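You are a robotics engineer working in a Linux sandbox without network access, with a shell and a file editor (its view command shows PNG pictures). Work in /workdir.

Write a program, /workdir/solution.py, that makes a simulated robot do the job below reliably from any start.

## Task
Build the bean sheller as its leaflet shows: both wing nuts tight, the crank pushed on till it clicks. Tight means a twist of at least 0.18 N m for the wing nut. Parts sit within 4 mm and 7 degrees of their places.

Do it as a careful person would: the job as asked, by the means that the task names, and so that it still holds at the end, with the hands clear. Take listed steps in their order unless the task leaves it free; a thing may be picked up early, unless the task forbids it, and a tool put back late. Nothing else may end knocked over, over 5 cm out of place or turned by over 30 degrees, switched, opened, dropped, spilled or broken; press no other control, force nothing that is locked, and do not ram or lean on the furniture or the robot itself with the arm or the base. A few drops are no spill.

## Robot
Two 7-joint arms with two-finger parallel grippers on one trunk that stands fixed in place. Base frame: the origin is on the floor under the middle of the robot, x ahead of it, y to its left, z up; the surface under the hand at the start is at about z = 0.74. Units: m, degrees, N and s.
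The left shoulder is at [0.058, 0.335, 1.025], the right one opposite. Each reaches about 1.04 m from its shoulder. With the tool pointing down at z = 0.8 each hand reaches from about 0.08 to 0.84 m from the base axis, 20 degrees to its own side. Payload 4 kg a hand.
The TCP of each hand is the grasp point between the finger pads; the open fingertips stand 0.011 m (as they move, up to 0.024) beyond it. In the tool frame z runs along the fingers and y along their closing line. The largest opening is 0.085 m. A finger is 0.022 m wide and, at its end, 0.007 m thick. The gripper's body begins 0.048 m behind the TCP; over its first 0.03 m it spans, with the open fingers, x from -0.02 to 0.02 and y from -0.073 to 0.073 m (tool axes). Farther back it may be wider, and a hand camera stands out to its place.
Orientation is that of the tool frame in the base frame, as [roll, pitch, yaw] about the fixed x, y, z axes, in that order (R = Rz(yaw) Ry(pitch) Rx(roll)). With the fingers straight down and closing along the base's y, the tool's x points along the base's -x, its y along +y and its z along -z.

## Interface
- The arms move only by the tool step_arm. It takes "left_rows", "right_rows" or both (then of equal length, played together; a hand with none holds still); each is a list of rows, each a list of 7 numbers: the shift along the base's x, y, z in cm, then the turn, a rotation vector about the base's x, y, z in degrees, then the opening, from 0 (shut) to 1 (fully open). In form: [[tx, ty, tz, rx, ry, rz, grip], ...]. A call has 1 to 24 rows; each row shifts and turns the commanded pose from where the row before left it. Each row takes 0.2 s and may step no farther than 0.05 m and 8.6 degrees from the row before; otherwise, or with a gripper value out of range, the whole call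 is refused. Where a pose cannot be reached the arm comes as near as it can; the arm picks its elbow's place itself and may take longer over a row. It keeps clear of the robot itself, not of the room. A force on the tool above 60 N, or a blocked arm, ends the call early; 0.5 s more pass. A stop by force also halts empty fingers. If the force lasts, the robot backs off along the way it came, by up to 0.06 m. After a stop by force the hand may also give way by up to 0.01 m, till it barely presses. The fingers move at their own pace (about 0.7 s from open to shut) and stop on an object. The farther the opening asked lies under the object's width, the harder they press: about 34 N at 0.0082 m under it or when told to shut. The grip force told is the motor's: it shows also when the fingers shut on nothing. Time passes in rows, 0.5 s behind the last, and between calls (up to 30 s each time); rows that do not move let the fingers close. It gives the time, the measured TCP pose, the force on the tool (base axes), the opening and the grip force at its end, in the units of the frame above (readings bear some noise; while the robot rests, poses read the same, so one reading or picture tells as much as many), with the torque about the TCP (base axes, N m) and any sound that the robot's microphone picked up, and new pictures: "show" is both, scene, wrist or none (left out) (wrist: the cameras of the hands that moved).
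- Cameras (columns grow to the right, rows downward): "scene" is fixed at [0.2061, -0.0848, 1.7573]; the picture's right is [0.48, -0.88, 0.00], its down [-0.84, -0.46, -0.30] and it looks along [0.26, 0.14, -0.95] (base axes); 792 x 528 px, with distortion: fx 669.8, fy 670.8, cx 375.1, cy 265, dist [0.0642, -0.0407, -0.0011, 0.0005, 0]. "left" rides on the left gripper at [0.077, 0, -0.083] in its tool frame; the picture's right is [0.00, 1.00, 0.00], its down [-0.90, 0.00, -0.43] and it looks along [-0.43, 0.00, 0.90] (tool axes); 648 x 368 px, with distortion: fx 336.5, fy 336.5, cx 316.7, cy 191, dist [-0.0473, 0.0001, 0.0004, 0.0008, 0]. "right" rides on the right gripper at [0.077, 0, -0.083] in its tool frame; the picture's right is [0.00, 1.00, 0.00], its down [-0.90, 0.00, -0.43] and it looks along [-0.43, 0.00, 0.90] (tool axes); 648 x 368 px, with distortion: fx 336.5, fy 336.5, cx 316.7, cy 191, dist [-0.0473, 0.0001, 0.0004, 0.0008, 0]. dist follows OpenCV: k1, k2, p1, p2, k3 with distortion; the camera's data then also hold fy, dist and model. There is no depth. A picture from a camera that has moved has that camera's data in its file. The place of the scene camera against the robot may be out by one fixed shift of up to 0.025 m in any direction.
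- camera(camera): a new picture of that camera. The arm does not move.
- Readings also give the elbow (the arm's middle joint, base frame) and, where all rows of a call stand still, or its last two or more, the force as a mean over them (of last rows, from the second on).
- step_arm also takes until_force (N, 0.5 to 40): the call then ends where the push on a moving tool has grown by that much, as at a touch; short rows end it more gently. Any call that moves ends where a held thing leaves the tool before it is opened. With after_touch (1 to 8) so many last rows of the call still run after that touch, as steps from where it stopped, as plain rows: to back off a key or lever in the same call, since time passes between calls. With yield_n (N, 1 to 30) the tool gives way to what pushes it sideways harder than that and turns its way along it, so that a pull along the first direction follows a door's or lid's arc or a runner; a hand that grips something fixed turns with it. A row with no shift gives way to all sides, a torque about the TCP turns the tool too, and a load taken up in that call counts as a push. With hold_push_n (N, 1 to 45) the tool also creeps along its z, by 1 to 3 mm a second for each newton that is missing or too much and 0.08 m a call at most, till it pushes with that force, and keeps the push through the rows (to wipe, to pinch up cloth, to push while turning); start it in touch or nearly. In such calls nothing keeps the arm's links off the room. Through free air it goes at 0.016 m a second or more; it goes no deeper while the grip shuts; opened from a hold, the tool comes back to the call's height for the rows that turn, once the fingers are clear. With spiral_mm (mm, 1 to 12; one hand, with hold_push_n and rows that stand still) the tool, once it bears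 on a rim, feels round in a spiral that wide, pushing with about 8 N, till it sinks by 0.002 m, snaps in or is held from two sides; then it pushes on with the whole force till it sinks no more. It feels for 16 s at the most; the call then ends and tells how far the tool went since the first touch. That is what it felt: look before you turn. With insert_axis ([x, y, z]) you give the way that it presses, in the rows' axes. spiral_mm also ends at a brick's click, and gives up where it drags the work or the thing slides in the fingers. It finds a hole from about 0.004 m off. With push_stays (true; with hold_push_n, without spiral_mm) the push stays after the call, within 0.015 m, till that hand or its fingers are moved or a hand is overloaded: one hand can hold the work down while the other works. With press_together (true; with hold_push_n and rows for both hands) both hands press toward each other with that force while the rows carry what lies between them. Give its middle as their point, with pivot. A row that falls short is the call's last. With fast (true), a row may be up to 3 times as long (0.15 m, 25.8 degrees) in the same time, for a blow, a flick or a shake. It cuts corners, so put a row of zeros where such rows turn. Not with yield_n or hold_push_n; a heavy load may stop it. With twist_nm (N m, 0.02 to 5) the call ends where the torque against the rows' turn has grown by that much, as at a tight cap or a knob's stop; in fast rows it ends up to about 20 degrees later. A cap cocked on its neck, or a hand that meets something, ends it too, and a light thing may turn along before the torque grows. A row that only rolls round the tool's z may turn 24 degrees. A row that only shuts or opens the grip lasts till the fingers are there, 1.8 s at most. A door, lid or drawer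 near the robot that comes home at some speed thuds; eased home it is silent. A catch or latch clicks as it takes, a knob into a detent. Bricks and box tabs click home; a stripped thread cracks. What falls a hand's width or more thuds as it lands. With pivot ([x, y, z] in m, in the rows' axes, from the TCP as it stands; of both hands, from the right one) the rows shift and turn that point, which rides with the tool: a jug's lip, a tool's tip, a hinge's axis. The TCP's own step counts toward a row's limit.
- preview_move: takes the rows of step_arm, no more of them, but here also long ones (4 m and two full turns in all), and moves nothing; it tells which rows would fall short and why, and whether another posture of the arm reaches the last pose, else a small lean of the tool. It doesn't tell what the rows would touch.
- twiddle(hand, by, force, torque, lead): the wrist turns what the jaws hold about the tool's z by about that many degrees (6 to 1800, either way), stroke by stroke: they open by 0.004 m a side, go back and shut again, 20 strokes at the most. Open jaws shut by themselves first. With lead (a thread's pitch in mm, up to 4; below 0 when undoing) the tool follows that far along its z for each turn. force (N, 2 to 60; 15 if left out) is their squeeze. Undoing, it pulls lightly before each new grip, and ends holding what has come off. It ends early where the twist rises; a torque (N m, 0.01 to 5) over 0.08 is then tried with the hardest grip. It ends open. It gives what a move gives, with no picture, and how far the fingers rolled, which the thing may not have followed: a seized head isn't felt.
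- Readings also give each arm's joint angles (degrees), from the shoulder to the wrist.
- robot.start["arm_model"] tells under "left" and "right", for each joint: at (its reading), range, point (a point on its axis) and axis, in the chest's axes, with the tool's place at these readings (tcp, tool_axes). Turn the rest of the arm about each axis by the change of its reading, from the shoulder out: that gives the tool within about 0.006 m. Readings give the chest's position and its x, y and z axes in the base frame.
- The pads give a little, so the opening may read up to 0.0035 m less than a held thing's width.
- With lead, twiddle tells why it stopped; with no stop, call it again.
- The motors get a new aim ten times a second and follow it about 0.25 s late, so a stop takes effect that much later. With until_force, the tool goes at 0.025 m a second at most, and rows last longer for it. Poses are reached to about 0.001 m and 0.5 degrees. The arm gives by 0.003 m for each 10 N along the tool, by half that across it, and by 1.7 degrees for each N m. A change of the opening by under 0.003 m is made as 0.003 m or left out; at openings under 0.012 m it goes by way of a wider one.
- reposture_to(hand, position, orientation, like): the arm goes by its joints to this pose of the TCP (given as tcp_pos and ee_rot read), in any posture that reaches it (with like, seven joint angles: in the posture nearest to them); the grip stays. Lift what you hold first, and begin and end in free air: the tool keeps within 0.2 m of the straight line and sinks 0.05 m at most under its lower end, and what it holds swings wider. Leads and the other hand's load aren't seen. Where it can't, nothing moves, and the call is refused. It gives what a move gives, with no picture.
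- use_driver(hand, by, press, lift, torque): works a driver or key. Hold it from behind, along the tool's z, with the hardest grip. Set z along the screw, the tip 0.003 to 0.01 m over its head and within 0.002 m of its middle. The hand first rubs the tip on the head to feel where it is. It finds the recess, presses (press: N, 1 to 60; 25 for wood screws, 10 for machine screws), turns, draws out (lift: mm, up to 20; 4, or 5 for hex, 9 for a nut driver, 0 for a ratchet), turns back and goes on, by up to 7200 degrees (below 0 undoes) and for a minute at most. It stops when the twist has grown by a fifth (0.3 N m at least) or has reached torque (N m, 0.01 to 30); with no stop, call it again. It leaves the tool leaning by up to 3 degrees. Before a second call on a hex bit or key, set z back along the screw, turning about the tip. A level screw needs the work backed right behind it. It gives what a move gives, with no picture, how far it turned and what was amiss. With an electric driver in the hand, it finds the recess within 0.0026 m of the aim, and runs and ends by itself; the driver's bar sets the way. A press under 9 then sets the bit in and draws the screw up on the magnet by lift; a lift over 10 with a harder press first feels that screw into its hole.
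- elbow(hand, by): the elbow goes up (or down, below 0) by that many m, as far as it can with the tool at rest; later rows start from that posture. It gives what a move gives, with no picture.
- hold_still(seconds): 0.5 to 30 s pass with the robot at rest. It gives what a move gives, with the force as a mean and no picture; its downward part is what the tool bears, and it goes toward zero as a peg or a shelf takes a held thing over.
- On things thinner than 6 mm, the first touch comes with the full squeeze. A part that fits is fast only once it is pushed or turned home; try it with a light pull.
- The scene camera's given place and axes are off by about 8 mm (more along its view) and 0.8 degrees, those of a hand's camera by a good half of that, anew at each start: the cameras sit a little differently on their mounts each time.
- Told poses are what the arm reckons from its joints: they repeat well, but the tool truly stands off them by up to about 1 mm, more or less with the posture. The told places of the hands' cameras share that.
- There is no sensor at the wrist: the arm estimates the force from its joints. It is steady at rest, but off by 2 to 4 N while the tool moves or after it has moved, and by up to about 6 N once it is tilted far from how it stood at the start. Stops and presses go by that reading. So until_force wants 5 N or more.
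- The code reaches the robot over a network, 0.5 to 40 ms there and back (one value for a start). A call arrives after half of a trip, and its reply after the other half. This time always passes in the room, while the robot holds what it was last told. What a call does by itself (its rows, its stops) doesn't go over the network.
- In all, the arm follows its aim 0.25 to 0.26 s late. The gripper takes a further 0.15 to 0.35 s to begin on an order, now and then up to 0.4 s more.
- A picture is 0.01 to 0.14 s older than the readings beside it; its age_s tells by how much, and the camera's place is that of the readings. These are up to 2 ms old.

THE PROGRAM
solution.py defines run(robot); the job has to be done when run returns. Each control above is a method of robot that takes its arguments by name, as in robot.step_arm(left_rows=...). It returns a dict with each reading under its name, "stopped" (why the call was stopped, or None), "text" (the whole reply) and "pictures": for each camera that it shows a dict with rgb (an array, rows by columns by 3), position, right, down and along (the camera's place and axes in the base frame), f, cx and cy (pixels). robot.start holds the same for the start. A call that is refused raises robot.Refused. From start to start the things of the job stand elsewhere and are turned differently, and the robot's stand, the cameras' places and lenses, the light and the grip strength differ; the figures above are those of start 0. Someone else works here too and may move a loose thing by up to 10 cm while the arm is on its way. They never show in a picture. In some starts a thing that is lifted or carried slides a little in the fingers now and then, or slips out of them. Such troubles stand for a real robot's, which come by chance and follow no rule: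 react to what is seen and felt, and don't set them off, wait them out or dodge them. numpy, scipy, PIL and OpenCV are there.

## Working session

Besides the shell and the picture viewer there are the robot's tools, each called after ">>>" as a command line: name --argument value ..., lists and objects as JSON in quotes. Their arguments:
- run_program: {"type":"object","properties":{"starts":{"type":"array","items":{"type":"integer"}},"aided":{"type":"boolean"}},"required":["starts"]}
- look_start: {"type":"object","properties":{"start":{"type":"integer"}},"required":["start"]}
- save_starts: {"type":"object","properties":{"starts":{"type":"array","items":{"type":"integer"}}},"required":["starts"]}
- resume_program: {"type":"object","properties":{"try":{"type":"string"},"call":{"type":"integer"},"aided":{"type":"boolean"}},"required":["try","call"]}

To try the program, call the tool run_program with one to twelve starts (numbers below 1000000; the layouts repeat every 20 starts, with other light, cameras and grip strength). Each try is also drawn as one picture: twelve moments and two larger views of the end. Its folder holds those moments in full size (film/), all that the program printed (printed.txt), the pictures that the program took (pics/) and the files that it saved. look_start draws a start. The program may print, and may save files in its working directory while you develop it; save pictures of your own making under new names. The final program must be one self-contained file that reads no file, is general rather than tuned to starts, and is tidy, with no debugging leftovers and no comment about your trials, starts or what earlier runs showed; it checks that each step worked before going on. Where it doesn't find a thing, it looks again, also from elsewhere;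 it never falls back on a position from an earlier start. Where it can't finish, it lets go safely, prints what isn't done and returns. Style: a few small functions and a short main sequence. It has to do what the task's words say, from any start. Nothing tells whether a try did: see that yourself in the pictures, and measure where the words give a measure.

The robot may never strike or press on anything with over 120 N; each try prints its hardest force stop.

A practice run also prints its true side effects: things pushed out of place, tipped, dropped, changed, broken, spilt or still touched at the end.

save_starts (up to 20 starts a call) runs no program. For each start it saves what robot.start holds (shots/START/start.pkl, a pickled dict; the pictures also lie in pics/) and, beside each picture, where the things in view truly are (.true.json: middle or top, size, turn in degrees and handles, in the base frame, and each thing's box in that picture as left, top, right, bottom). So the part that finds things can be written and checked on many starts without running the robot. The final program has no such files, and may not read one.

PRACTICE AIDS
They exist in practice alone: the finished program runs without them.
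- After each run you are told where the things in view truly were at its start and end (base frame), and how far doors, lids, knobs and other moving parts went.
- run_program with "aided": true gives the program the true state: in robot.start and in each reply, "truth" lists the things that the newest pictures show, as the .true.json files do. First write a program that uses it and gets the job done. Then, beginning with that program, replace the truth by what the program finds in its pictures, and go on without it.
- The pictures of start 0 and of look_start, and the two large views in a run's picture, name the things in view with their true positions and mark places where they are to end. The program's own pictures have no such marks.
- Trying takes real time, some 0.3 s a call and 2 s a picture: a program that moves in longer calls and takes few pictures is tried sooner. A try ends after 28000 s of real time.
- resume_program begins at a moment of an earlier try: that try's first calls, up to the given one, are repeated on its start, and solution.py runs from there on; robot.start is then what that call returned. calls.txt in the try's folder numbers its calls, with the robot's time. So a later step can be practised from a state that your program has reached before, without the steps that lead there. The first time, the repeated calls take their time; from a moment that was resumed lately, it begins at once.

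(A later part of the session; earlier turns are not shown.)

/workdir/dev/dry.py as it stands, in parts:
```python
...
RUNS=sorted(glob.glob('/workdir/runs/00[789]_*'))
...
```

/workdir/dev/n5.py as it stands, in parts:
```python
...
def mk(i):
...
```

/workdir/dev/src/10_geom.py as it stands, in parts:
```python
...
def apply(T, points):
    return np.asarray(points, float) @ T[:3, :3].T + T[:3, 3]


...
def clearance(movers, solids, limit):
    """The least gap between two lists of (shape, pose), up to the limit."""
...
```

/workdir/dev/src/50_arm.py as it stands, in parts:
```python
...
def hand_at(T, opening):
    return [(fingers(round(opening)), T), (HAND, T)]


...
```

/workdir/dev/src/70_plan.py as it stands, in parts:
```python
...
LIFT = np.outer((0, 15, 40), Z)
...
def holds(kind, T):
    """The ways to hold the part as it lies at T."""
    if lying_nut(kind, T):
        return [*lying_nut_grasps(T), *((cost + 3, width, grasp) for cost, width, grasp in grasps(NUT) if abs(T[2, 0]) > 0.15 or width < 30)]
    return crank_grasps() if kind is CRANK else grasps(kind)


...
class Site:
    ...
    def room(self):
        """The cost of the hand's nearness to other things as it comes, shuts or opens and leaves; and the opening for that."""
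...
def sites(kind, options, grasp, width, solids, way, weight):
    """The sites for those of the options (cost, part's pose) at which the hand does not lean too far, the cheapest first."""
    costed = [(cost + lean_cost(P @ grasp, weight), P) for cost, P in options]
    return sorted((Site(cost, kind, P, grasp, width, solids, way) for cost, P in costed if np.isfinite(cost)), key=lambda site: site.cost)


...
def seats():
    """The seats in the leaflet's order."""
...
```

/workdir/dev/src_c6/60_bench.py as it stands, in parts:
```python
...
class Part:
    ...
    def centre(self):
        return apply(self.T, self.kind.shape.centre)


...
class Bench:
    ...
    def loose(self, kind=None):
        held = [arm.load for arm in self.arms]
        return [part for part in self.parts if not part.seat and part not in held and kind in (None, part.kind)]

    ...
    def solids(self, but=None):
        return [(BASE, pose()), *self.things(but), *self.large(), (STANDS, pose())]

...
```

```bash
cd /workdir/dev; cat k6.py; cat dry.py; cat n5.py; cat dry.txt | tail -60; grep -il "crack" ../runs/024*/texts.txt; grep -h "heard" ../runs/024*/texts.txt | grep -o "heard[^/]*" | sort | uniq -c
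```

```text
from n5 import *
ims=[]
def top(b,p):
    k=2.0;c=p.centre;im=np.full((400,400,3),255,np.uint8)
    P=lambda q:np.int32(np.c_[200-(q[:,1]-c[1])*k,200-(q[:,0]-c[0])*k])
    for sh,T,col in [(BOARD,pose(),(200,160,100)),(EASEL,b.leaflet,(0,0,255)),(BASE,pose(),(0,160,0)),(STANDS,pose(),(120,120,120))]+[(q.kind.shape,q.T,(255,0,0) if q is p else (0,0,0)) for q in b.parts]:
        for pc in sh.pieces: cv2.polylines(im,[cv2.convexHull(P(apply(T,pc.corners)))],True,col,1,cv2.LINE_AA)
    return im
for tag,k in (('21',16),('31',16),('34',16),('25',6),('29',6),('29',17),('32',17),('30',11),('33',4),('34',3)):
    i=[r[-2:] for r in RUNS].index(tag);b,R=mk(i);S=seats();kind=S[k].kind
    for s in S[:k]:
        if s.kind is not kind: p=b.loose(s.kind)[0];p.T,p.seat,s.part=s.T,s,p
    worst=None
    for p in b.loose(kind):
        solids=b.solids(p);rows=[]
        for cost,w,g in holds(kind,p.T):
            for st in sites(kind,[(cost,p.T@A) for A in kind.alike],g,w,solids,LIFT,.5):
                if st.cost<14 and np.isfinite(st.room[0]): rows.append((st.cost+st.room[0],min(st.reach(a)[0] for a in b.arms),w))
        ok=[r for r in rows if np.isfinite(r[1])]
        print(tag,kind.name,p.centre.round(),'up',p.T[2,:3].round(2),'origin',(-b.arms[1].chain.frame[:2,3]).round(),'free',len(rows),'reach',len(ok),np.round(sorted(ok,key=lambda r:r[0]+r[1])[:2],1).tolist(),flush=True)
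        if worst is None or len(ok)<worst[0]: worst=(len(ok),p)
    im=top(b,worst[1]);cv2.putText(im,f'{tag} {kind.name}',(5,20),0,.6,(200,0,200),2);ims.append(im)
sheet(ims,cols=4)
from tools import *
import sys
src('10','20','30','35','40','50','60','70',g=globals())
def note(*a): pass
def show(T): return np.r_[T[:3,3],np.degrees(rotvec(T[:3,:3]))].round(1)
class Fake:
    class Refused(Exception): pass
    def __init__(s,n):
        s.start=pickle.load(open(f'/workdir/shots/{n}/start.pkl','rb'));s.r=dict(s.start);s.c={};s.q={};s.t=0
        for a in ('left','right'):
            s.c[a]=Chain(s.start['arm_model'][a],s.start['chest position']);s.c[a].frame=pose();s.q[a]=np.array(s.start[a+'_joint angles']);s.up(a)
    def up(s,a):
        T=s.c[a].forward(s.q[a])[0];s.r=dict(s.r)
        s.r.update({a+'_tcp_pos':T[:3,3]/1000,a+'_ee_rot':Rotation.from_matrix(T[:3,:3]).as_euler('xyz',degrees=True),a+'_joint angles':s.q[a],'stopped':None,'text':''});return s.r
    def step_arm(s,**k):
        a='left' if 'left_rows' in k else 'right';rows=np.array(k[a+'_rows']);T=s.c[a].forward(s.q[a])[0]
        for r in rows:
            T=twisted(T,np.r_[r[:3]*10,np.radians(r[3:6])]);s.q[a]=s.c[a].follow(s.q[a],T,1)
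            if s.c[a].slack(s.q[a])<0: print('   LIMIT',a,s.q[a])
        s.t+=0.2*len(rows)+.5
        s.r[a+'_gripper_width']=max(rows[-1,6]*0.085,getattr(s,'w',0)/1000);return s.up(a)
    def reposture_to(s,hand,position,like,orientation):
        q=s.c[hand].follow(np.array(like),pose(np.array(position)*1000,Rotation.from_euler('xyz',orientation,degrees=True).as_matrix()))
        s.t+=np.abs(q-s.q[hand]).max()/20+.5;s.q[hand]=q;return s.up(hand)
ONLY=[x for x in os.environ.get("ONLY","").split(",") if x]
RUNS=sorted(glob.glob('/workdir/runs/00[789]_*'))
def one(i):
    run=RUNS[i];n=int(run.split('start')[1])%20;out=[];t00=time.time()
    R=Fake(n);b=Bench(R);b.reading=R.r
    cal=pickle.load(open('cal.pkl','rb'))
    for a in b.arms: a.chain.frame=inv(cal[run,a.name][0])
    b.leaflet=pickle.load(open('leaf.pkl','rb'))[run];K={k.name:k for k in KIT}
    b.parts=[Part(K[f[0]],levelled(K[f[0]],f[1])) for f in pickle.load(open(f'found_{run[-7:]}.pkl','rb'))]
    for a in b.arms: a.park()
    tl=lambda T:int(round(np.degrees(np.arccos(np.clip(-T[2,2],-1,1)))))
    for seat in seats():
        if ONLY and seat.kind.name not in ONLY:
            p=b.loose(seat.kind)[0];p.T,p.seat=seat.T,seat;continue
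        for k in range(4):
            t0=time.time()
            try: m=next_move(b,seat,b.loose(seat.kind))
            except Snag as e:
                out.append(f'  FAIL {e}');p=b.loose(seat.kind)[0];p.T,p.seat=seat.T,seat;break
            a=m.arm;err=''
            try:
                a.grip(m.start.opening);a.travel(backed(m.start.tool,HOVER),m.start.reach(a)[1]);a.move(m.start.tool)
                R.w=m.start.width;a.grip(0);a.load,a.hold=m.part,inv(m.start.tool)@m.start.part;a.move(shifted(a.tool,Z*25))
                G=seat.T@inv(seat.T)@m.end.tool
                top=shifted(m.end.tool,(seat.way[0]+seat.out*20-Z*seat.height(m.end.part)) if m.seat else Z*30)
                a.travel(top,a.reach([top,m.end.tool])[1]);a.move(m.end.tool)
            except Snag as e: err='SNAG '+str(e)
            a.load=None;R.w=0;m.part.T,m.part.seat=m.end.part,m.seat
            if m.seat: m.part.T=shifted(m.end.part,-Z*(seat.height(m.end.part)+6.5*(seat.kind is NUT)))
            a.grip(m.end.opening)
            if not err: a.move(backed(a.tool,HOVER))
            H=inv(m.start.part)@m.start.tool
            out.append(f"  {seat.kind.name:14s}{a.name[0]} cost {m.cost:4.1f} ({m.start.room[0]:.1f} {m.end.room[0]:.1f}) w {m.start.width} open {m.start.opening} {m.end.opening} lean {tl(m.start.tool)} {tl(m.end.tool)} tip {backed(H,-tip_reach(m.start.width))[:3,3].round()} "+(f"fall {seat.height(m.end.part):.0f}" if m.seat else f"spot {m.end.part[:2,3].round()}")+f" {time.time()-t0:.1f}s {err}")
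            if m.seat: break
            if k==3: out.append('  FAIL loop');m.part.T,m.part.seat=seat.T,seat
    return '\n'.join([f'{run[-7:]} sim {R.t:.0f} cpu {time.time()-t00:.0f}']+out)
if __name__=='__main__':
    from multiprocessing import Pool
    cv2.setNumThreads(1)
    with Pool(2) as p:
        for t in p.imap(one,[int(a) for a in sys.argv[1:]]): print(t,flush=True)
from dry import *
def mk(i):
    run=RUNS[i];n=int(run.split('start')[1])%20
    R=Fake(n);b=Bench(R);b.reading=R.r
    cal=pickle.load(open('cal.pkl','rb'))
    for a in b.arms: a.chain.frame=inv(cal[run,a.name][0])
    b.leaflet=pickle.load(open('leaf.pkl','rb'))[run];K={k.name:k for k in KIT}
    b.parts=[Part(K[f[0]],levelled(K[f[0]],f[1])) for f in pickle.load(open(f'found_{run[-7:]}.pkl','rb'))]
    for a in b.arms: a.park()
    return b,R
def upto(b,k):
    S=seats()
    for s in S[:k]:
        p=b.loose(s.kind)[0];p.T,p.seat,s.part=s.T,s,p
    return S
if __name__=='__main__':
  for i,run in enumerate(RUNS):
    b,R=mk(i);upto(b,15)
    for p in b.loose(NUT):
        ax=p.T[:3,2];near=min((clearance([(NUT.shape,p.T)],[(q.kind.shape,q.T)],60),q.kind.name) for q in b.parts if q is not p)
        print(run[-2:],p.centre.round(0),'origin',(-b.arms[1].chain.frame[:2,3]).round(),'axis yaw %4.0f el %3.0f'%(np.degrees(np.arctan2(ax[1],ax[0])),np.degrees(np.arcsin(ax[2]))),'wing el %3.0f'%np.degrees(np.arcsin(p.T[2,0])),'floor %.1f'%apply(p.T,NUT.shape.corners)[:,2].min(),'rim',mat_depth(p.centre).round(),'stand %.0f'%clearance([(NUT.shape,p.T)],[(STANDS,pose()),(BASE,pose())],60),'%.0f'%near[0],near[1])
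  red buffer    r cost  6.8 (0.0 2.8) w 16 open 32 32 lean 0 0 tip [-0. -0. 10.] fall 6 2.2s 
  red buffer    r cost  6.6 (0.0 2.8) w 16 open 32 32 lean 0 0 tip [-0. -0. 10.] fall 6 1.5s 
  pod pan       r cost  5.6 (0.0 1.1) w 3 open 19 19 lean 1 0 tip [26.  0.  8.] fall 0 0.8s 
  feed chute    l cost  1.3 (0.0 0.1) w 56 open 72 72 lean 0 0 tip [-0. -0. 48.] fall 0 0.5s 
  top plate     l cost  9.3 (0.7 0.0) w 56 open 72 72 lean 30 30 tip [-0. -5. -2.] fall 0 1.5s 
  wing nut      r cost 11.9 (2.2 1.3) w 35.3 open 51.3 51.3 lean 45 45 tip [0. 1. 8.] spot [-160.    0.] 3.0s 
  wing nut      l cost  1.9 (0.0 0.0) w 35.3 open 51.3 51.3 lean 0 0 tip [-0. -0.  6.] fall 0 0.6s 
  wing nut      l cost 15.5 (2.2 1.8) w 35.3 open 51.3 51.3 lean 0 0 tip [ 0. -5. 16.] spot [-153.    7.] 4.3s 
  wing nut      l cost 11.0 (2.2 1.2) w 35.3 open 51.3 51.3 lean 45 45 tip [ 0. -0.  8.] spot [-160.    0.] 1.1s 
  wing nut      r cost  1.6 (0.0 0.0) w 35.3 open 51.3 51.3 lean 0 0 tip [ 0. -0.  6.] fall 0 0.6s 
  gear guard    l cost  1.0 (0.0 0.0) w 44 open 60 60 lean 0 0 tip [-0. -2. 84.] fall 0 0.3s 
  crank         r cost 13.5 (0.0 2.7) w 6 open 22 22 lean 1 45 tip [-25. -19.  -3.] fall 0 1.8s 
start38 sim 574 cpu 36
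  side frame    l cost  1.6 (0.0 0.0) w 60 open 76 76 lean 0 0 tip [-0. -0. 91.] fall 0 0.5s 
  side frame    l cost  1.0 (0.0 0.0) w 60 open 76 76 lean 0 0 tip [ 0.  0. 91.] fall 0 0.2s 
  brass bearing r cost  7.6 (0.0 0.0) w 24 open 40 40 lean 1 0 tip [0. 0. 4.] fall 27 3.2s 
  brass bearing r cost  7.8 (0.0 2.2) w 24 open 40 40 lean 1 0 tip [ 4. -0.  6.] fall 3 2.1s 
  black roller  l cost  0.8 (0.0 0.0) w 30 open 46 46 lean 1 0 tip [ -0.   6. -14.] fall 0 0.4s 
  white bearing r cost  2.5 (0.0 0.7) w 24 open 40 40 lean 1 0 tip [ 0.  0. 13.] fall 3 1.2s 
  white bearing r cost  1.2 (0.0 0.0) w 24 open 40 40 lean 0 0 tip [-0. -0. 18.] fall 0 0.8s 
  white roller  l cost  2.6 (0.0 0.0) w 30 open 46 46 lean 0 0 tip [ -0.   6. -14.] fall 0 0.8s 
  black bearing r cost  5.7 (0.0 1.2) w 24 open 40 40 lean 0 0 tip [ 0. -0.  6.] fall 6 3.0s 
  black bearing r cost 12.0 (6.4 0.7) w 24 open 29 40 lean 0 0 tip [ 5. -0.  7.] fall 6 4.3s 
  red buffer    r cost  6.8 (0.0 2.8) w 16 open 32 32 lean 0 0 tip [ 0.  0. 11.] fall 6 2.6s 
  red buffer    r cost  6.6 (0.0 2.8) w 16 open 32 32 lean 0 0 tip [ 0. -0. 10.] fall 6 1.2s 
  pod pan       r cost  5.3 (0.0 1.1) w 3 open 19 19 lean 0 0 tip [26.  0.  8.] fall 0 1.1s 
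  feed chute    l cost  1.3 (0.0 0.1) w 56 open 72 72 lean 0 0 tip [-0.  0. 48.] fall 0 0.6s 
  top plate     l cost  9.9 (1.3 0.0) w 56 open 72 72 lean 30 30 tip [-0. -4. -2.] fall 0 1.5s 
  wing nut      r cost 10.8 (2.2 1.2) w 35.3 open 51.3 51.3 lean 45 45 tip [-0.  0.  8.] spot [-160.    0.] 2.7s 
  wing nut      l cost  1.9 (0.0 0.0) w 35.3 open 51.3 51.3 lean 0 0 tip [-0. -0.  6.] fall 0 0.6s 
  wing nut      r cost 15.3 (2.2 1.7) w 35.3 open 51.3 51.3 lean 0 0 tip [-0. -5. 16.] spot [-153.    7.] 4.8s 
  wing nut      l cost 10.9 (2.2 1.2) w 35.3 open 51.3 51.3 lean 45 45 tip [ 0. -0.  8.] spot [-160.    0.] 1.4s 
  wing nut      r cost  1.6 (0.0 0.0) w 35.3 open 51.3 51.3 lean 0 0 tip [ 0. -0.  6.] fall 0 0.6s 
  gear guard    l cost  0.7 (0.0 0.0) w 44 open 60 60 lean 0 0 tip [ 0. -2. 84.] fall 0 0.3s 
  crank         r cost 13.4 (0.0 2.7) w 6 open 22 22 lean 0 45 tip [-25. -19.  -3.] fall 0 1.9s 
start39 sim 603 cpu 45
  side frame    l cost  1.6 (0.0 0.0) w 60 open 76 76 lean 0 0 tip [-0. -0. 91.] fall 0 0.4s 
  side frame    l cost  2.0 (0.0 0.0) w 60 open 76 76 lean 0 0 tip [-0.  0. 91.] fall 0 0.5s 
  brass bearing r cost  7.5 (0.0 0.0) w 24 open 40 40 lean 1 0 tip [ 0. -0.  5.] fall 27 3.2s 
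  brass bearing r cost  7.6 (0.0 0.0) w 24 open 40 40 lean 0 0 tip [-0. -0.  5.] fall 27 2.0s 
  black roller  l cost  0.9 (0.0 0.0) w 30 open 46 46 lean 1 0 tip [  0.   6. -14.] fall 0 0.5s 
  white bearing r cost  2.1 (0.0 0.7) w 24 open 40 40 lean 0 0 tip [-0. -0. 13.] fall 3 1.4s 
  white bearing r cost  1.6 (0.0 0.0) w 24 open 40 40 lean 1 0 tip [ 0.  0. 18.] fall 0 0.7s 
  white roller  l cost  2.1 (0.0 0.0) w 30 open 46 46 lean 1 0 tip [ -0.   6. -14.] fall 0 0.6s 
  black bearing r cost  5.0 (0.0 1.2) w 24 open 40 40 lean 0 0 tip [ 0. -0.  5.] fall 6 2.4s 
  black bearing r cost  4.1 (0.0 0.7) w 24 open 40 40 lean 0 0 tip [0. 0. 6.] fall 6 0.7s 
  red buffer    r cost  6.3 (0.0 2.8) w 16 open 32 32 lean 0 0 tip [-0. -0. 11.] fall 6 2.4s 
  red buffer    r cost  6.3 (0.0 2.8) w 16 open 32 32 lean 0 0 tip [ 0.  0. 10.] fall 6 1.6s 
  pod pan       r cost  5.4 (0.0 1.1) w 3 open 19 19 lean 1 0 tip [26. -0.  8.] fall 0 0.7s 
  feed chute    l cost  1.3 (0.0 0.1) w 56 open 72 72 lean 0 0 tip [ 0. -0. 48.] fall 0 0.5s 
  top plate     l cost  5.3 (0.0 0.0) w 56 open 72 72 lean 15 15 tip [-0. -2. -3.] fall 0 1.8s 
  wing nut      r cost 15.1 (2.2 2.2) w 35.3 open 51.3 51.3 lean 0 0 tip [ 0. -5. 16.] spot [-153.   -7.] 8.5s 
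  wing nut      r cost 10.6 (2.2 1.2) w 35.3 open 51.3 51.3 lean 45 45 tip [ 0. -0.  8.] spot [-160.    0.] 2.1s 
  wing nut      l cost  1.9 (0.0 0.0) w 35.3 open 51.3 51.3 lean 0 0 tip [-0. -0.  6.] fall 0 0.6s 
  wing nut      l cost 16.6 (2.2 2.3) w 35.3 open 51.3 51.3 lean 0 0 tip [-0. -6. 16.] spot [-153.   -7.] 4.3s 
  wing nut      r cost 10.9 (2.2 1.2) w 35.3 open 51.3 51.3 lean 45 45 tip [ 0. -0.  8.] spot [-160.    0.] 1.5s 
  wing nut      r cost  1.8 (0.0 0.0) w 35.3 open 51.3 51.3 lean 0 0 tip [-0. -0.  6.] fall 0 0.5s 
  gear guard    l cost  0.9 (0.0 0.0) w 44 open 60 60 lean 0 0 tip [-0. -2. 84.] fall 0 0.3s 
  crank         l cost  8.2 (0.6 0.6) w 6 open 22 22 lean 15 15 tip [-24. -19.  -3.] spot [-149.  -22.] 4.6s 
  crank         r cost 10.0 (0.3 1.8) w 6 open 22 22 lean 35 25 tip [-20. -19.   0.] fall 0 3.0s 
      1 heard: snap [0.4699, -0.0607, 0.8504] [-2.7, -20.9, 2.8] [-0.5, 0.03, -0.34] 0.0065 33.3
      1 heard: snap [0.5037, -0.2115, 0.8933] [-2.1, -17.3, -0.3] [0.03, 0.13, 0.09] 0.0065 42.3
      1 heard: snap [0.5192, -0.1605, 0.8511] [-1.0, -23.8, 1.2] [-0.06, 0.2, -0.11] 0.0065 40.5
      1 heard: snap [0.5227, -0.0101, 0.851] [0.0, -14.3, 2.6] [-0.25, 0.07, -0.51] 0.0065 41.9
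```

View /workdir/pics/a.png

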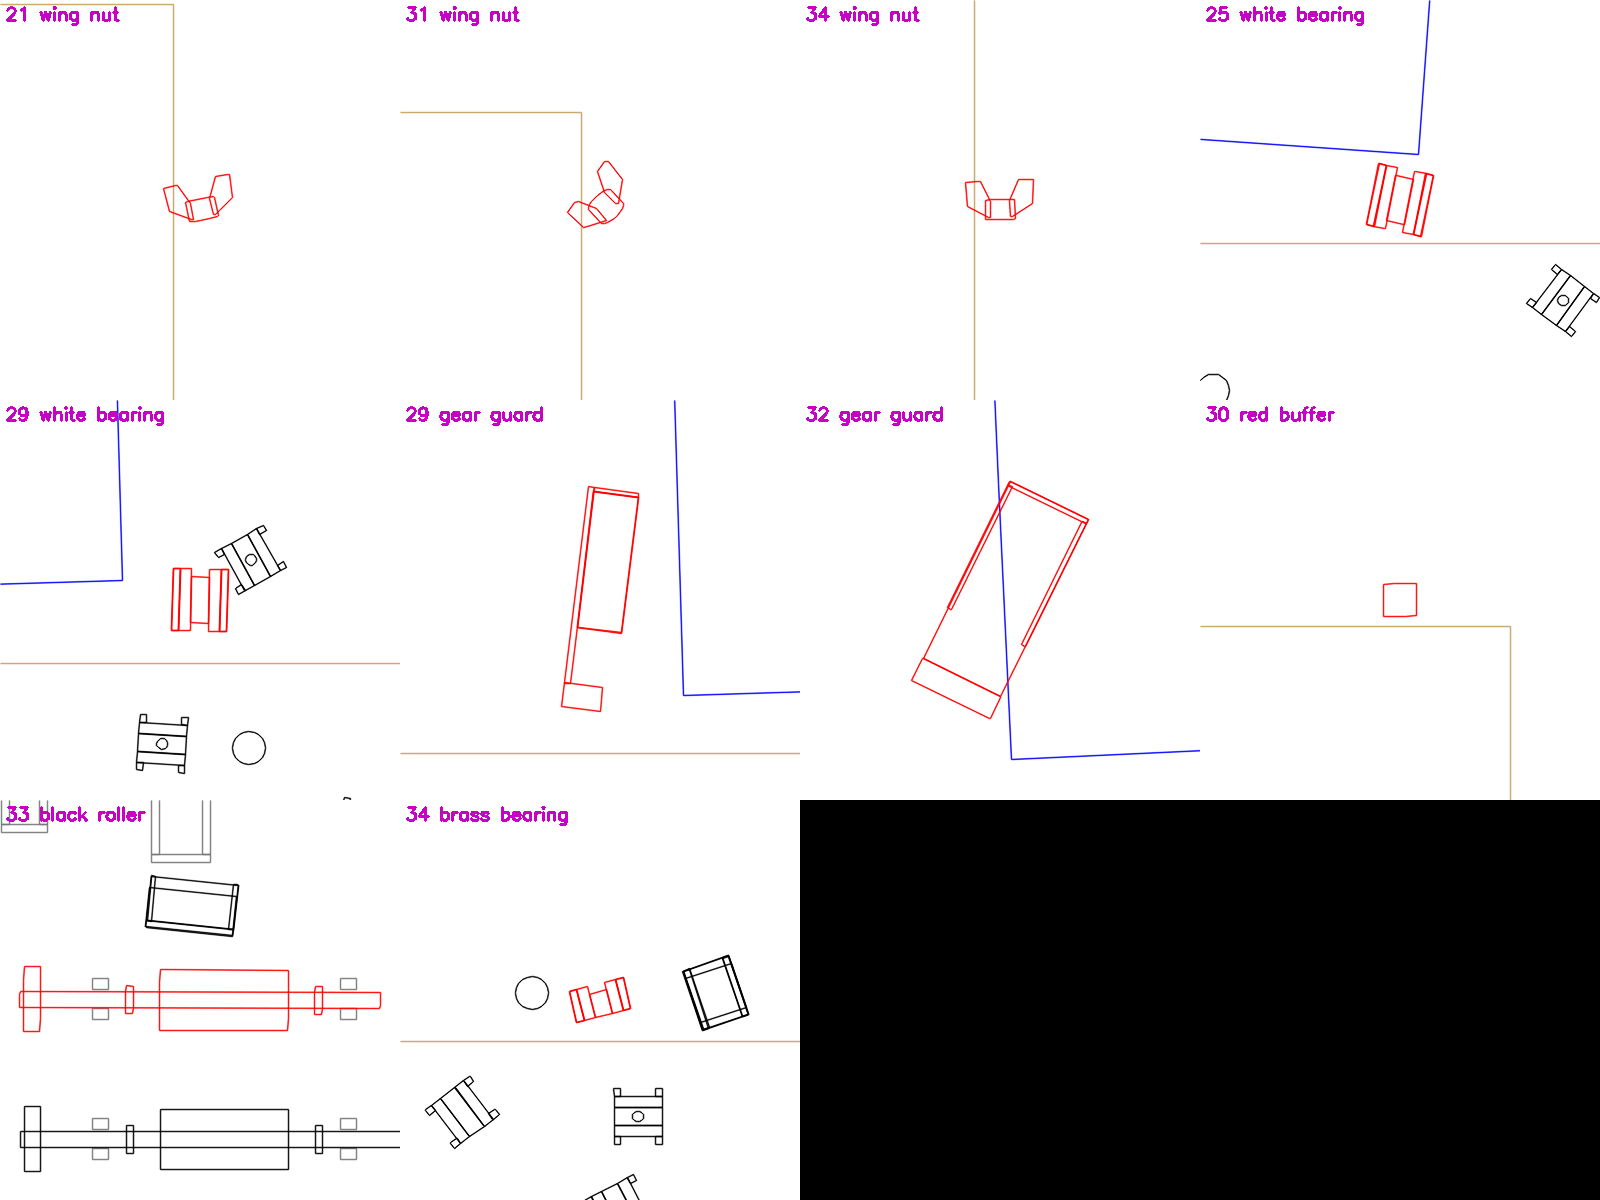

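```bash
cd /workdir/dev; cat tools.py; cat ed.py; cat v1.py; cat > k7.py <<'E'
from n5 import *
def case(tag,k):
    i=[r[-2:] for r in RUNS].index(tag);b,R=mk(i);S=seats();kind=S[k].kind
    for s in S[:k]:
        if s.kind is not kind: p=b.loose(s.kind)[0];p.T,p.seat,s.part=s.T,s,p
    return b,S,kind
if __name__=='__main__':
  for tag,k in (('21',16),('31',16),('34',16)):
    b,S,kind=case(tag,k)
    p=min(b.loose(kind),key=lambda p:p.centre[1]);solids=b.solids(p)
    print(tag,p.centre.round(1),p.T[:3,:3].round(2).tolist(),apply(p.T,kind.shape.corners)[:,2].min())
    rows=[]
    for cost,w,g in holds(kind,p.T):
        for st in sites(kind,[(cost,p.T@A) for A in kind.alike],g,w,solids,LIFT,.5):
            shut=clearance(hand_at(st.tool,w),solids,4);op=clearance(hand_at(st.tool,w+5),solids,4);own=clearance(hand_at(st.tool,w+5),[(kind.shape,p.T)],4)
            rows.append((st.cost,w,shut,op,own,st.room[0]))
    rows=np.array(rows);print(rows[np.argsort(-rows[:,2:5].min(1))][:8].round(1))
E
OMP_NUM_THREADS=1 python3 k7.py
```

```text
import json,glob,os,pickle,time
from PIL import Image
import numpy as np,cv2
np.set_printoptions(precision=2,suppress=True,linewidth=170)
def loadpic(png):
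    c=json.load(open(png[:-4]+'.json')); c['rgb']=np.array(Image.open(png).convert('RGB')); return c
def overlay(view,items,size=400,pad=12,others=(),crop=None,draw=True):
    P=[view.project(view.edge_points(s,T,others)[0]) for s,T in items]
    A=np.concatenate(P)
    if len(A)==0: return np.zeros((size,size,3),np.uint8)
    c=(A.min(0)+A.max(0))/2;r=(A.max(0)-A.min(0)).max()/2+pad
    if crop is not None: c,r=np.array(crop[:2],float),crop[2]
    k=size/(2*r)
    M=np.array([[-k,0,size/2+k*c[0]],[0,-k,size/2+k*c[1]]])
    im=cv2.warpAffine(view.rgb,M,(size,size),flags=cv2.INTER_CUBIC)
    im=(255*(im/255.)**0.8).astype(np.uint8)
    if draw:
      for p in A@M[:,:2].T+M[:,2]: cv2.circle(im,(int(round(p[0]*8)),int(round(p[1]*8))),7,(255,0,255),-1,cv2.LINE_AA,3)
    return im
def sheet(ims,out='/workdir/pics/a.png',cols=4):
    h=max(i.shape[0] for i in ims);w=max(i.shape[1] for i in ims)
    W=np.zeros((h*((len(ims)+cols-1)//cols),w*min(cols,len(ims)),3),np.uint8)
    for i,im in enumerate(ims): W[i//cols*h:i//cols*h+im.shape[0],i%cols*w:i%cols*w+im.shape[1]]=im
    Image.fromarray(W).save(out)
def src(*names,g=None):
    for n in names:
        for f in sorted(glob.glob(f'/workdir/dev/src/{n}*.py')): exec(compile(open(f).read(),f,'exec'),g)
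import glob
def sub(f,a,b,n=1):
    f=glob.glob(f'/workdir/dev/src/{f}*')[0] if f[0].isdigit() else f
    t=open(f).read();assert a in t,(f,a);open(f,'w').write(t.replace(a,b,n))
def cut(f,a,b,new):
    'replace from a up to (not including) b'
    f=glob.glob(f'/workdir/dev/src/{f}*')[0] if f[0].isdigit() else f
    t=open(f).read();i=t.index(a);j=t.index(b,i+1) if b else len(t);open(f,'w').write(t[:i]+new+t[j:])
from shots import *
import sys
ims=[]
for a in sys.argv[1:]:
    run,n,*p=a.split(':');S=shots(run);s=S[max(k for k in S if k<=int(n))];v=view(s)
    P=np.array([float(x) for x in p[0].split(',')]);c=v.project(P[:3]);r=P[3]*336/np.linalg.norm(v.camera[:3,3]-P[:3])
    k=400/(2*r);M=np.array([[k,0,200-k*c[0]],[0,k,200-k*c[1]]])
    im=cv2.warpAffine(v.rgb,M,(400,400),flags=cv2.INTER_CUBIC);im=(255*(im/255.)**0.8).astype(np.uint8)
    if len(p)>1:
        items=[(BASE,pose())]+[(KN[n].shape,T) for n,T in s['parts']]+([(KN[s['load']].shape,s['tool']@s['hold'])] if s['load'] else [])
        for it in items:
            for q in v.project(v.edge_points(*it,[o for o in items if o is not it])[0])@M[:,:2].T+M[:,2]: cv2.circle(im,(int(q[0]*8),int(q[1]*8)),6,(255,0,255),-1,cv2.LINE_AA,3)
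    cv2.putText(im,f'{run[-2:]} {s["n"]}',(5,20),0,.6,(255,255,0),2);ims.append(im)
sheet(ims,cols=4)
21 [  25.3 -416.   -17.2] [[-0.2, 0.02, 0.98], [0.91, -0.37, 0.19], [0.36, 0.93, 0.06]] -25.244679608410802
[[14.9 19.   3.1  2.5  2.2  2.2]
 [15.1 19.   3.1  2.5  2.2  2.2]
 [18.6 19.   2.2  2.2  2.2  2. ]
 [17.8 19.   2.2  2.2  2.2  2. ]
 [14.8 19.   2.4  2.5  2.2  1.8]
 [14.9 19.   2.4  2.5  2.2  1.8]
 [16.1 19.   2.1  1.8  2.1  2.9]
 [15.7 19.   2.1  1.8  2.1  2.9]]
31 [  79.2 -412.1  -16.8] [[-0.71, 0.11, 0.69], [0.52, -0.59, 0.62], [0.48, 0.8, 0.36]] -27.218488030507842
[[16.4 19.  -1.6 -1.7  2.2  inf]
 [16.4 19.  -1.6 -1.7  2.2  inf]
 [17.  19.  -1.4 -1.9  2.2  inf]
 [16.7 19.  -1.4 -1.9  2.2  inf]
 [17.2 19.  -1.4 -2.1  2.2  inf]
 [17.5 19.  -1.4 -2.1  2.2  inf]
 [16.9 19.  -2.2 -1.1  2.2  inf]
 [16.9 19.  -2.2 -1.1  2.2  inf]]
34 [ -67.7 -415.7  -18.1] [[-0.05, -0.02, 1.0], [0.93, -0.37, 0.04], [0.37, 0.93, 0.04]] -25.90709008676861
[[14.8 19.   2.8  3.   2.2  1.2]
 [15.  19.   2.8  3.   2.2  1.2]
 [15.6 19.   2.3  2.4  2.1  1.7]
 [16.  19.   2.3  2.4  2.1  1.7]
 [14.8 19.   1.9  2.   2.2  2.1]
 [14.9 19.   1.9  2.   2.2  2.1]
 [18.6 19.   1.7  1.7  2.2  2.3]
 [17.8 19.   1.7  1.7  2.2  2.3]]
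```

```bash
cd /workdir/dev; sed -n '/saved 9/,$p' ../runs/024_start22/log.txt | cut -c1-200 | head -50; ls ../runs/024_start22/*.pkl; cat shots.py; cat off.py
```

```text
[434 1024s] == saved 9 black bearing
[438 1040s] studied red buffer 321.5 [0.53 0.95] 322.31 [0.53 0.94] [-0.09  0.05 -2.35] TRUE [-0.1 -0.5 -0.3] tilt 0 vs 0
[442 1068s] studied red buffer 299.46 [0.47 0.93] 298.69 [0.47 0.93] [-0.34 -0.1  -4.35] TRUE [-0.2 -0.2 -0.3] tilt 0 vs 1
[442 1068s] move red buffer right 9.4 [  79.53 -346.22   23.51  -83.5  -144.61  -10.66] [  -1.03   62.    143.22 -178.46   -0.    -23.49] True
[445 1074s] before grasp [ 0.65 -0.79  0.08 -0.05 -0.04 -3.46] 0.51 TRUE [-0.7  0.3 -0.4] tilt 0 vs 0
[452 1084s] gripped 14.1 21.9 [ 0.4 -2.1  0.8] [ 0.26 -0.22 -0.3  -0.4  -0.04  0.23]
[454 1085s] in hand [ 0.4   0.18  0.21 -0.12  1.36 -0.04] 0.39 14.1 TRUE [-0.3 -0.5  0.2] tilt 1 vs 1
[458 1097s] in hand [-0.08 -0.15 -0.29 -0.07  1.48  0.01] 0.41 14.1 TRUE [-0.2 -0.6  0.5] tilt 1 vs 1
[458 1097s] base seen [ 0.21 -0.07  0.77 -0.04 -0.05 -0.  ] 0.53
[458 1097s] mate seen [-0.28 -0.16 -0.    0.03 -0.    0.43] 0.46
[466 1106s] sink None [-0.65  0.83  4.68  0.3   0.14  0.1 ] [-0.6 -1.5  8.1]
[468 1108s] spiral [-0.98  0.95 -2.62  0.5   0.34  0.15] [-0.1 -1.4  0.2]
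[469 1109s] sink None [ 0.16 -0.2  -2.43  0.2  -0.05  0.16] [ 0.2 -1.2  0.5]
[469 1109s] let go [-0.82  0.76 -2.43  0.2  -0.05  0.16] [ 0.2 -1.2  0.5]
[475 1118s] pressed False [ 1.02 -0.65 -2.43  0.32  0.21  0.01] [-0.1 -2.9  9.8]
[481 1129s] seated [ 1.21  0.99  2.66  0.61 -2.55  0.21] 0.48 3.05 TRUE [-0.2  0.   1.3] tilt 1 vs 3
[482 1130s] == saved 10 red buffer
[482 1130s] move red buffer right 6.6 [ 180.08 -363.53    9.6   155.63  -89.85    0.86] [   0.    -62.    141.27    0.   -180.      0.  ] True
[483 1132s] SNAG no clear way for the right hand
[488 1138s] move red buffer right 6.7 [ 180.08 -363.53    9.6    89.73  155.41   -0.46] [   0.    -62.    141.27    0.   -180.      0.  ] True
[489 1147s] SNAG no clear way for the right hand
[494 1152s] move red buffer right 6.8 [ 180.08 -363.53    9.6   173.45  -46.48    0.71] [   0.    -62.    141.27    0.   -180.      0.  ] True
[495 1161s] SNAG no clear way for the right hand
[500 1165s] move red buffer right 6.9 [ 180.08 -363.53    9.6   127.17 -127.18    0.95] [   0.    -62.    141.27    0.   -180.      0.  ] True
[501 1174s] SNAG no clear way for the right hand
[506 1181s] move red buffer right 6.8 [ 180.08 -363.53    9.6    46.47  173.43   -0.67] [   0.    -62.    141.27    0.   -180.      0.  ] True
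[507 1190s] SNAG no clear way for the right hand
[512 1198s] move red buffer right 6.7 [ 180.08 -363.53    9.6   126.85  126.85   -0.23] [   0.    -62.    141.27    0.   -180.      0.  ] True
[513 1208s] SNAG no clear way for the right hand
[518 1211s] move red buffer right 6.8 [ 180.08 -363.53    9.6   179.47   -0.      0.51] [   0.    -62.    141.27    0.   -180.      0.  ] True
[519 1221s] SNAG no clear way for the right hand
[524 1228s] move red buffer right 6.9 [ 180.08 -363.53    9.6   -89.99  155.87   -0.97] [   0.    -62.    141.27    0.   -180.      0.  ] True
[525 1238s] SNAG no clear way for the right hand
[530 1244s] move red buffer right 6.9 [ 180.08 -363.53    9.6   173.29   46.43    0.28] [   0.    -62.    141.27    0.   -180.      0.  ] True
[531 1254s] SNAG no clear way for the right hand
[536 1262s] move red buffer right 7.0 [ 180.08 -363.53    9.6   -46.54  173.69   -0.93] [   0.    -62.    141.27    0.   -180.      0.  ] True
[537 1271s] SNAG no clear way for the right hand
[542 1279s] FATAL the red buffer could not be fitted
../runs/024_start22/shots.pkl
../runs/024_start22/state_0039.pkl
../runs/024_start22/state_0080.pkl
../runs/024_start22/state_0113.pkl
../runs/024_start22/state_0160.pkl
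../runs/024_start22/state_0196.pkl
../runs/024_start22/state_0238.pkl
../runs/024_start22/state_0282.pkl
../runs/024_start22/state_0317.pkl
../runs/024_start22/state_0357.pkl
../runs/024_start22/state_0399.pkl
../runs/024_start22/state_0434.pkl
../runs/024_start22/state_0482.pkl
from tools import *
src('10','20','30','35',g=globals())
KN={k.name:k for k in KIT}
def show(T): return np.r_[T[:3,3],np.degrees(rotvec(T[:3,:3]))].round(2)
def shots(run):
    run=run if run[0]=='/' else '/workdir/runs/'+run
    S=[];f=open(run+'/shots.pkl','rb')
    while True:
        try: S.append(pickle.load(f))
        except EOFError: break
    fs=[p for p in sorted(glob.glob(run+'/pics/*t.png'),key=lambda p:int(os.path.basename(p).split('_')[0]))][-len(S):]
    for s,p in zip(S,fs): s['file']=p
    return {s['n']:s for s in S}
def view(s): return View(loadpic(s['file']),s['tool'],s['mount'],s['width'])
def draw(s,k=1.4,model=True,crop=None):
    v=view(s);im=cv2.resize(v.rgb,None,fx=k,fy=k,interpolation=cv2.INTER_CUBIC)
    items=[(BASE,pose())]+[(KN[n].shape,T) for n,T in s['parts']]+([(KN[s['load']].shape,s['tool']@s['hold'])] if s['load'] else [])
    if model:
        for it in items:
            for p in (v.project(v.edge_points(*it,[o for o in items if o is not it])[0])+.5)*k-.5: cv2.circle(im,(int(p[0]*8),int(p[1]*8)),6,(255,0,255),-1,cv2.LINE_AA,3)
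    if crop: im=im[int(crop[1]*k):int(crop[3]*k),int(crop[0]*k):int(crop[2]*k)].copy()
    cv2.putText(im,str(s['n']),(5,20),0,.7,(255,255,0),2)
    return im
if __name__=='__main__':
    import sys
    a=sys.argv[1:];model='m' in a;a=[x for x in a if x!='m'];ims=[]
    for x in a:
        if '_' in x: S=shots(x)
        else: ims.append(draw(S[max(n for n in S if n<=int(x))],1.2 if len(a)<7 else .8,model))
    sheet(ims,cols=2 if len(a)<7 else 3)
"offline bench from a saved state"
from dry import *
def bench_at(f):
    st=pickle.load(open(f if f[0]=='/' else '/workdir/runs/'+f,'rb'));n=int(f.split('start')[1].split('/')[0])%20
    R=Fake(n);b=Bench(R);b.reading=R.r;S=seats();K={k.name:k for k in KIT};b.leaflet=st['leaf']
    for name,T,i in st['parts']:
        p=Part(K[name],T);b.parts.append(p)
        if i: p.seat=S[i-1];S[i-1].part=p
    for a,(fr,m,o,l,h) in zip(b.arms,st['arms']): a.chain.frame,a.mount=fr,m
    for a in b.arms: a.park()
    return b,S
def tell(m):
    tl=lambda T:int(round(np.degrees(np.arccos(np.clip(-T[2,2],-1,1)))))
    H=inv(m.start.part)@m.start.tool
    return f"{m.arm.name[0]} cost {m.cost:4.1f} room ({m.start.room[0]:.1f} {m.end.room[0]:.1f}) w {m.start.width} open {m.start.opening} {m.end.opening} lean {tl(m.start.tool)} {tl(m.end.tool)} tip {backed(H,-tip_reach(m.start.width))[:3,3].round()} end part {show(m.end.part)} tool z {m.end.tool[:3,2].round(2)} x {m.end.tool[:3,0].round(2)} seat {bool(m.seat)}"
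```

```bash
cd /workdir/runs/024_start22; sed -n '474,492p' texts.txt | cut -c1-260; sed -n '476,484p' calls.txt | cut -c1-400; cat pics/$(ls pics | grep json | tail -1)| head -c 600
```

```text
474 step_arm right {} | right joints allow a turn about the tool's z of: [130.0, -220.0] [0.5526, 0.1517, 0.9229] [0.7, -2.0, -0.9] [0.23, 0.1, 0.07] 0.0049 0.1
475 step_arm right {'until_force': 16} | right joints allow a turn about the tool's z of: [140.0, -230.0] [0.5535, 0.1524, 0.9093] [-0.1, -2.9, 9.8] [0.18, 0.05, 0.08] 0.0 25.7
476 step_arm right {} | right joints allow a turn about the tool's z of: [130.0, -220.0] / stopped in row 3 (right hand): the held thing left the tool; the commanded pose is now the measured one [0.5521, 0.151, 0.9427] [0.4, -0.9, -0.2] [0.02, 0.07, 0.13] 0.00
477 step_arm right {} | right joints allow a turn about the tool's z of: [130.0, -220.0] [0.5526, 0.1517, 0.9518] [1.3, -2.2, -0.3] [0.34, 0.14, 0.06] 0.0042 0.1
478 step_arm right {} | right joints allow a turn about the tool's z of: [130.0, -220.0] [0.5526, 0.1517, 0.952] [1.4, -2.2, -0.3] [0.33, 0.16, 0.06] 0.0847 0.0
479 camera right {} | taken None None None None None
480 reposture_to right {} |  [0.563, 0.1345, 0.9332] [1.4, -0.8, 0.2] [0.09, 0.21, 0.03] 0.0847 0.1
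481 camera right {} | taken None None None None None
482 step_arm left {} | left joints allow a turn about the tool's z of: [330.0, -20.0] [0.3296, 0.3701, 1.0796] [-1.7, -0.1, 0.2] [-0.06, -0.25, -0.03] 0.046 0.0
483 step_arm right {} | right joints allow a turn about the tool's z of: [250.0, -100.0] [0.5631, 0.1345, 0.9334] [0.8, -0.9, 0.0] [0.1, 0.16, 0.01] 0.0315 0.1
484 camera right {} | taken None None None None None
485 step_arm right {} | right joints allow a turn about the tool's z of: [250.0, -100.0] [0.5631, 0.1345, 0.9333] [0.8, -1.0, 0.0] [0.13, 0.16, 0.01] 0.0315 0.1
486 step_arm right {} | right joints allow a turn about the tool's z of: [240.0, -90.0] [0.5604, 0.1371, 0.9579] [0.6, -1.4, -0.1] [0.21, 0.17, -0.08] 0.0315 0.0
487 step_arm left {} | left joints allow a turn about the tool's z of: [330.0, -20.0] [0.3296, 0.3701, 1.0796] [-1.7, -0.2, 0.2] [-0.06, -0.25, -0.03] 0.0851 0.1
488 step_arm right {} | right joints allow a turn about the tool's z of: [240.0, -90.0] [0.5605, 0.137, 0.9582] [0.6, -1.4, -0.1] [0.21, 0.17, -0.09] 0.0847 0.2
489 step_arm right {} | right joints allow a turn about the tool's z of: [240.0, -90.0] [0.5605, 0.137, 0.9582] [0.5, -1.3, 0.0] [0.18, 0.15, -0.07] 0.0319 0.1
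490 camera right {} | taken None None None None None
491 step_arm right {} | right joints allow a turn about the tool's z of: [240.0, -90.0] [0.5605, 0.137, 0.9582] [0.6, -1.3, 0.1] [0.19, 0.15, -0.07] 0.0319 0.0
492 step_arm right {} | right hand out of reach, approached as far as the arm can: row 1 (row 1: joint 4 at its end (1 is at the shoulder); short by 0.004 m and 0.0 degrees) / right joints allow a turn about the tool's z of: [250.0, -90.0] [0.5604, 0.137, 0.96
476 1119.4 s step_arm
477 1120.3 s step_arm
478 1122.0 s step_arm
479 1122.0 s camera
480 1128.8 s reposture_to
481 1128.8 s camera
482 1129.8 s step_arm
483 1132.3 s step_arm
484 1132.3 s camera
{"position": [0.4985, 0.2088, 1.0958], "right": [0.8629, 0.5033, 0.0458], "down": [0.4028, -0.7396, 0.5392], "along": [0.3052, -0.4469, -0.8409], "f": 336.5, "cx": 316.7, "cy": 191.0, "fy": 336.5, "dist": [-0.0473, 0.0001, 0.0004, 0.0008, 0], "model": "radial", "age_s": 0.1}
```

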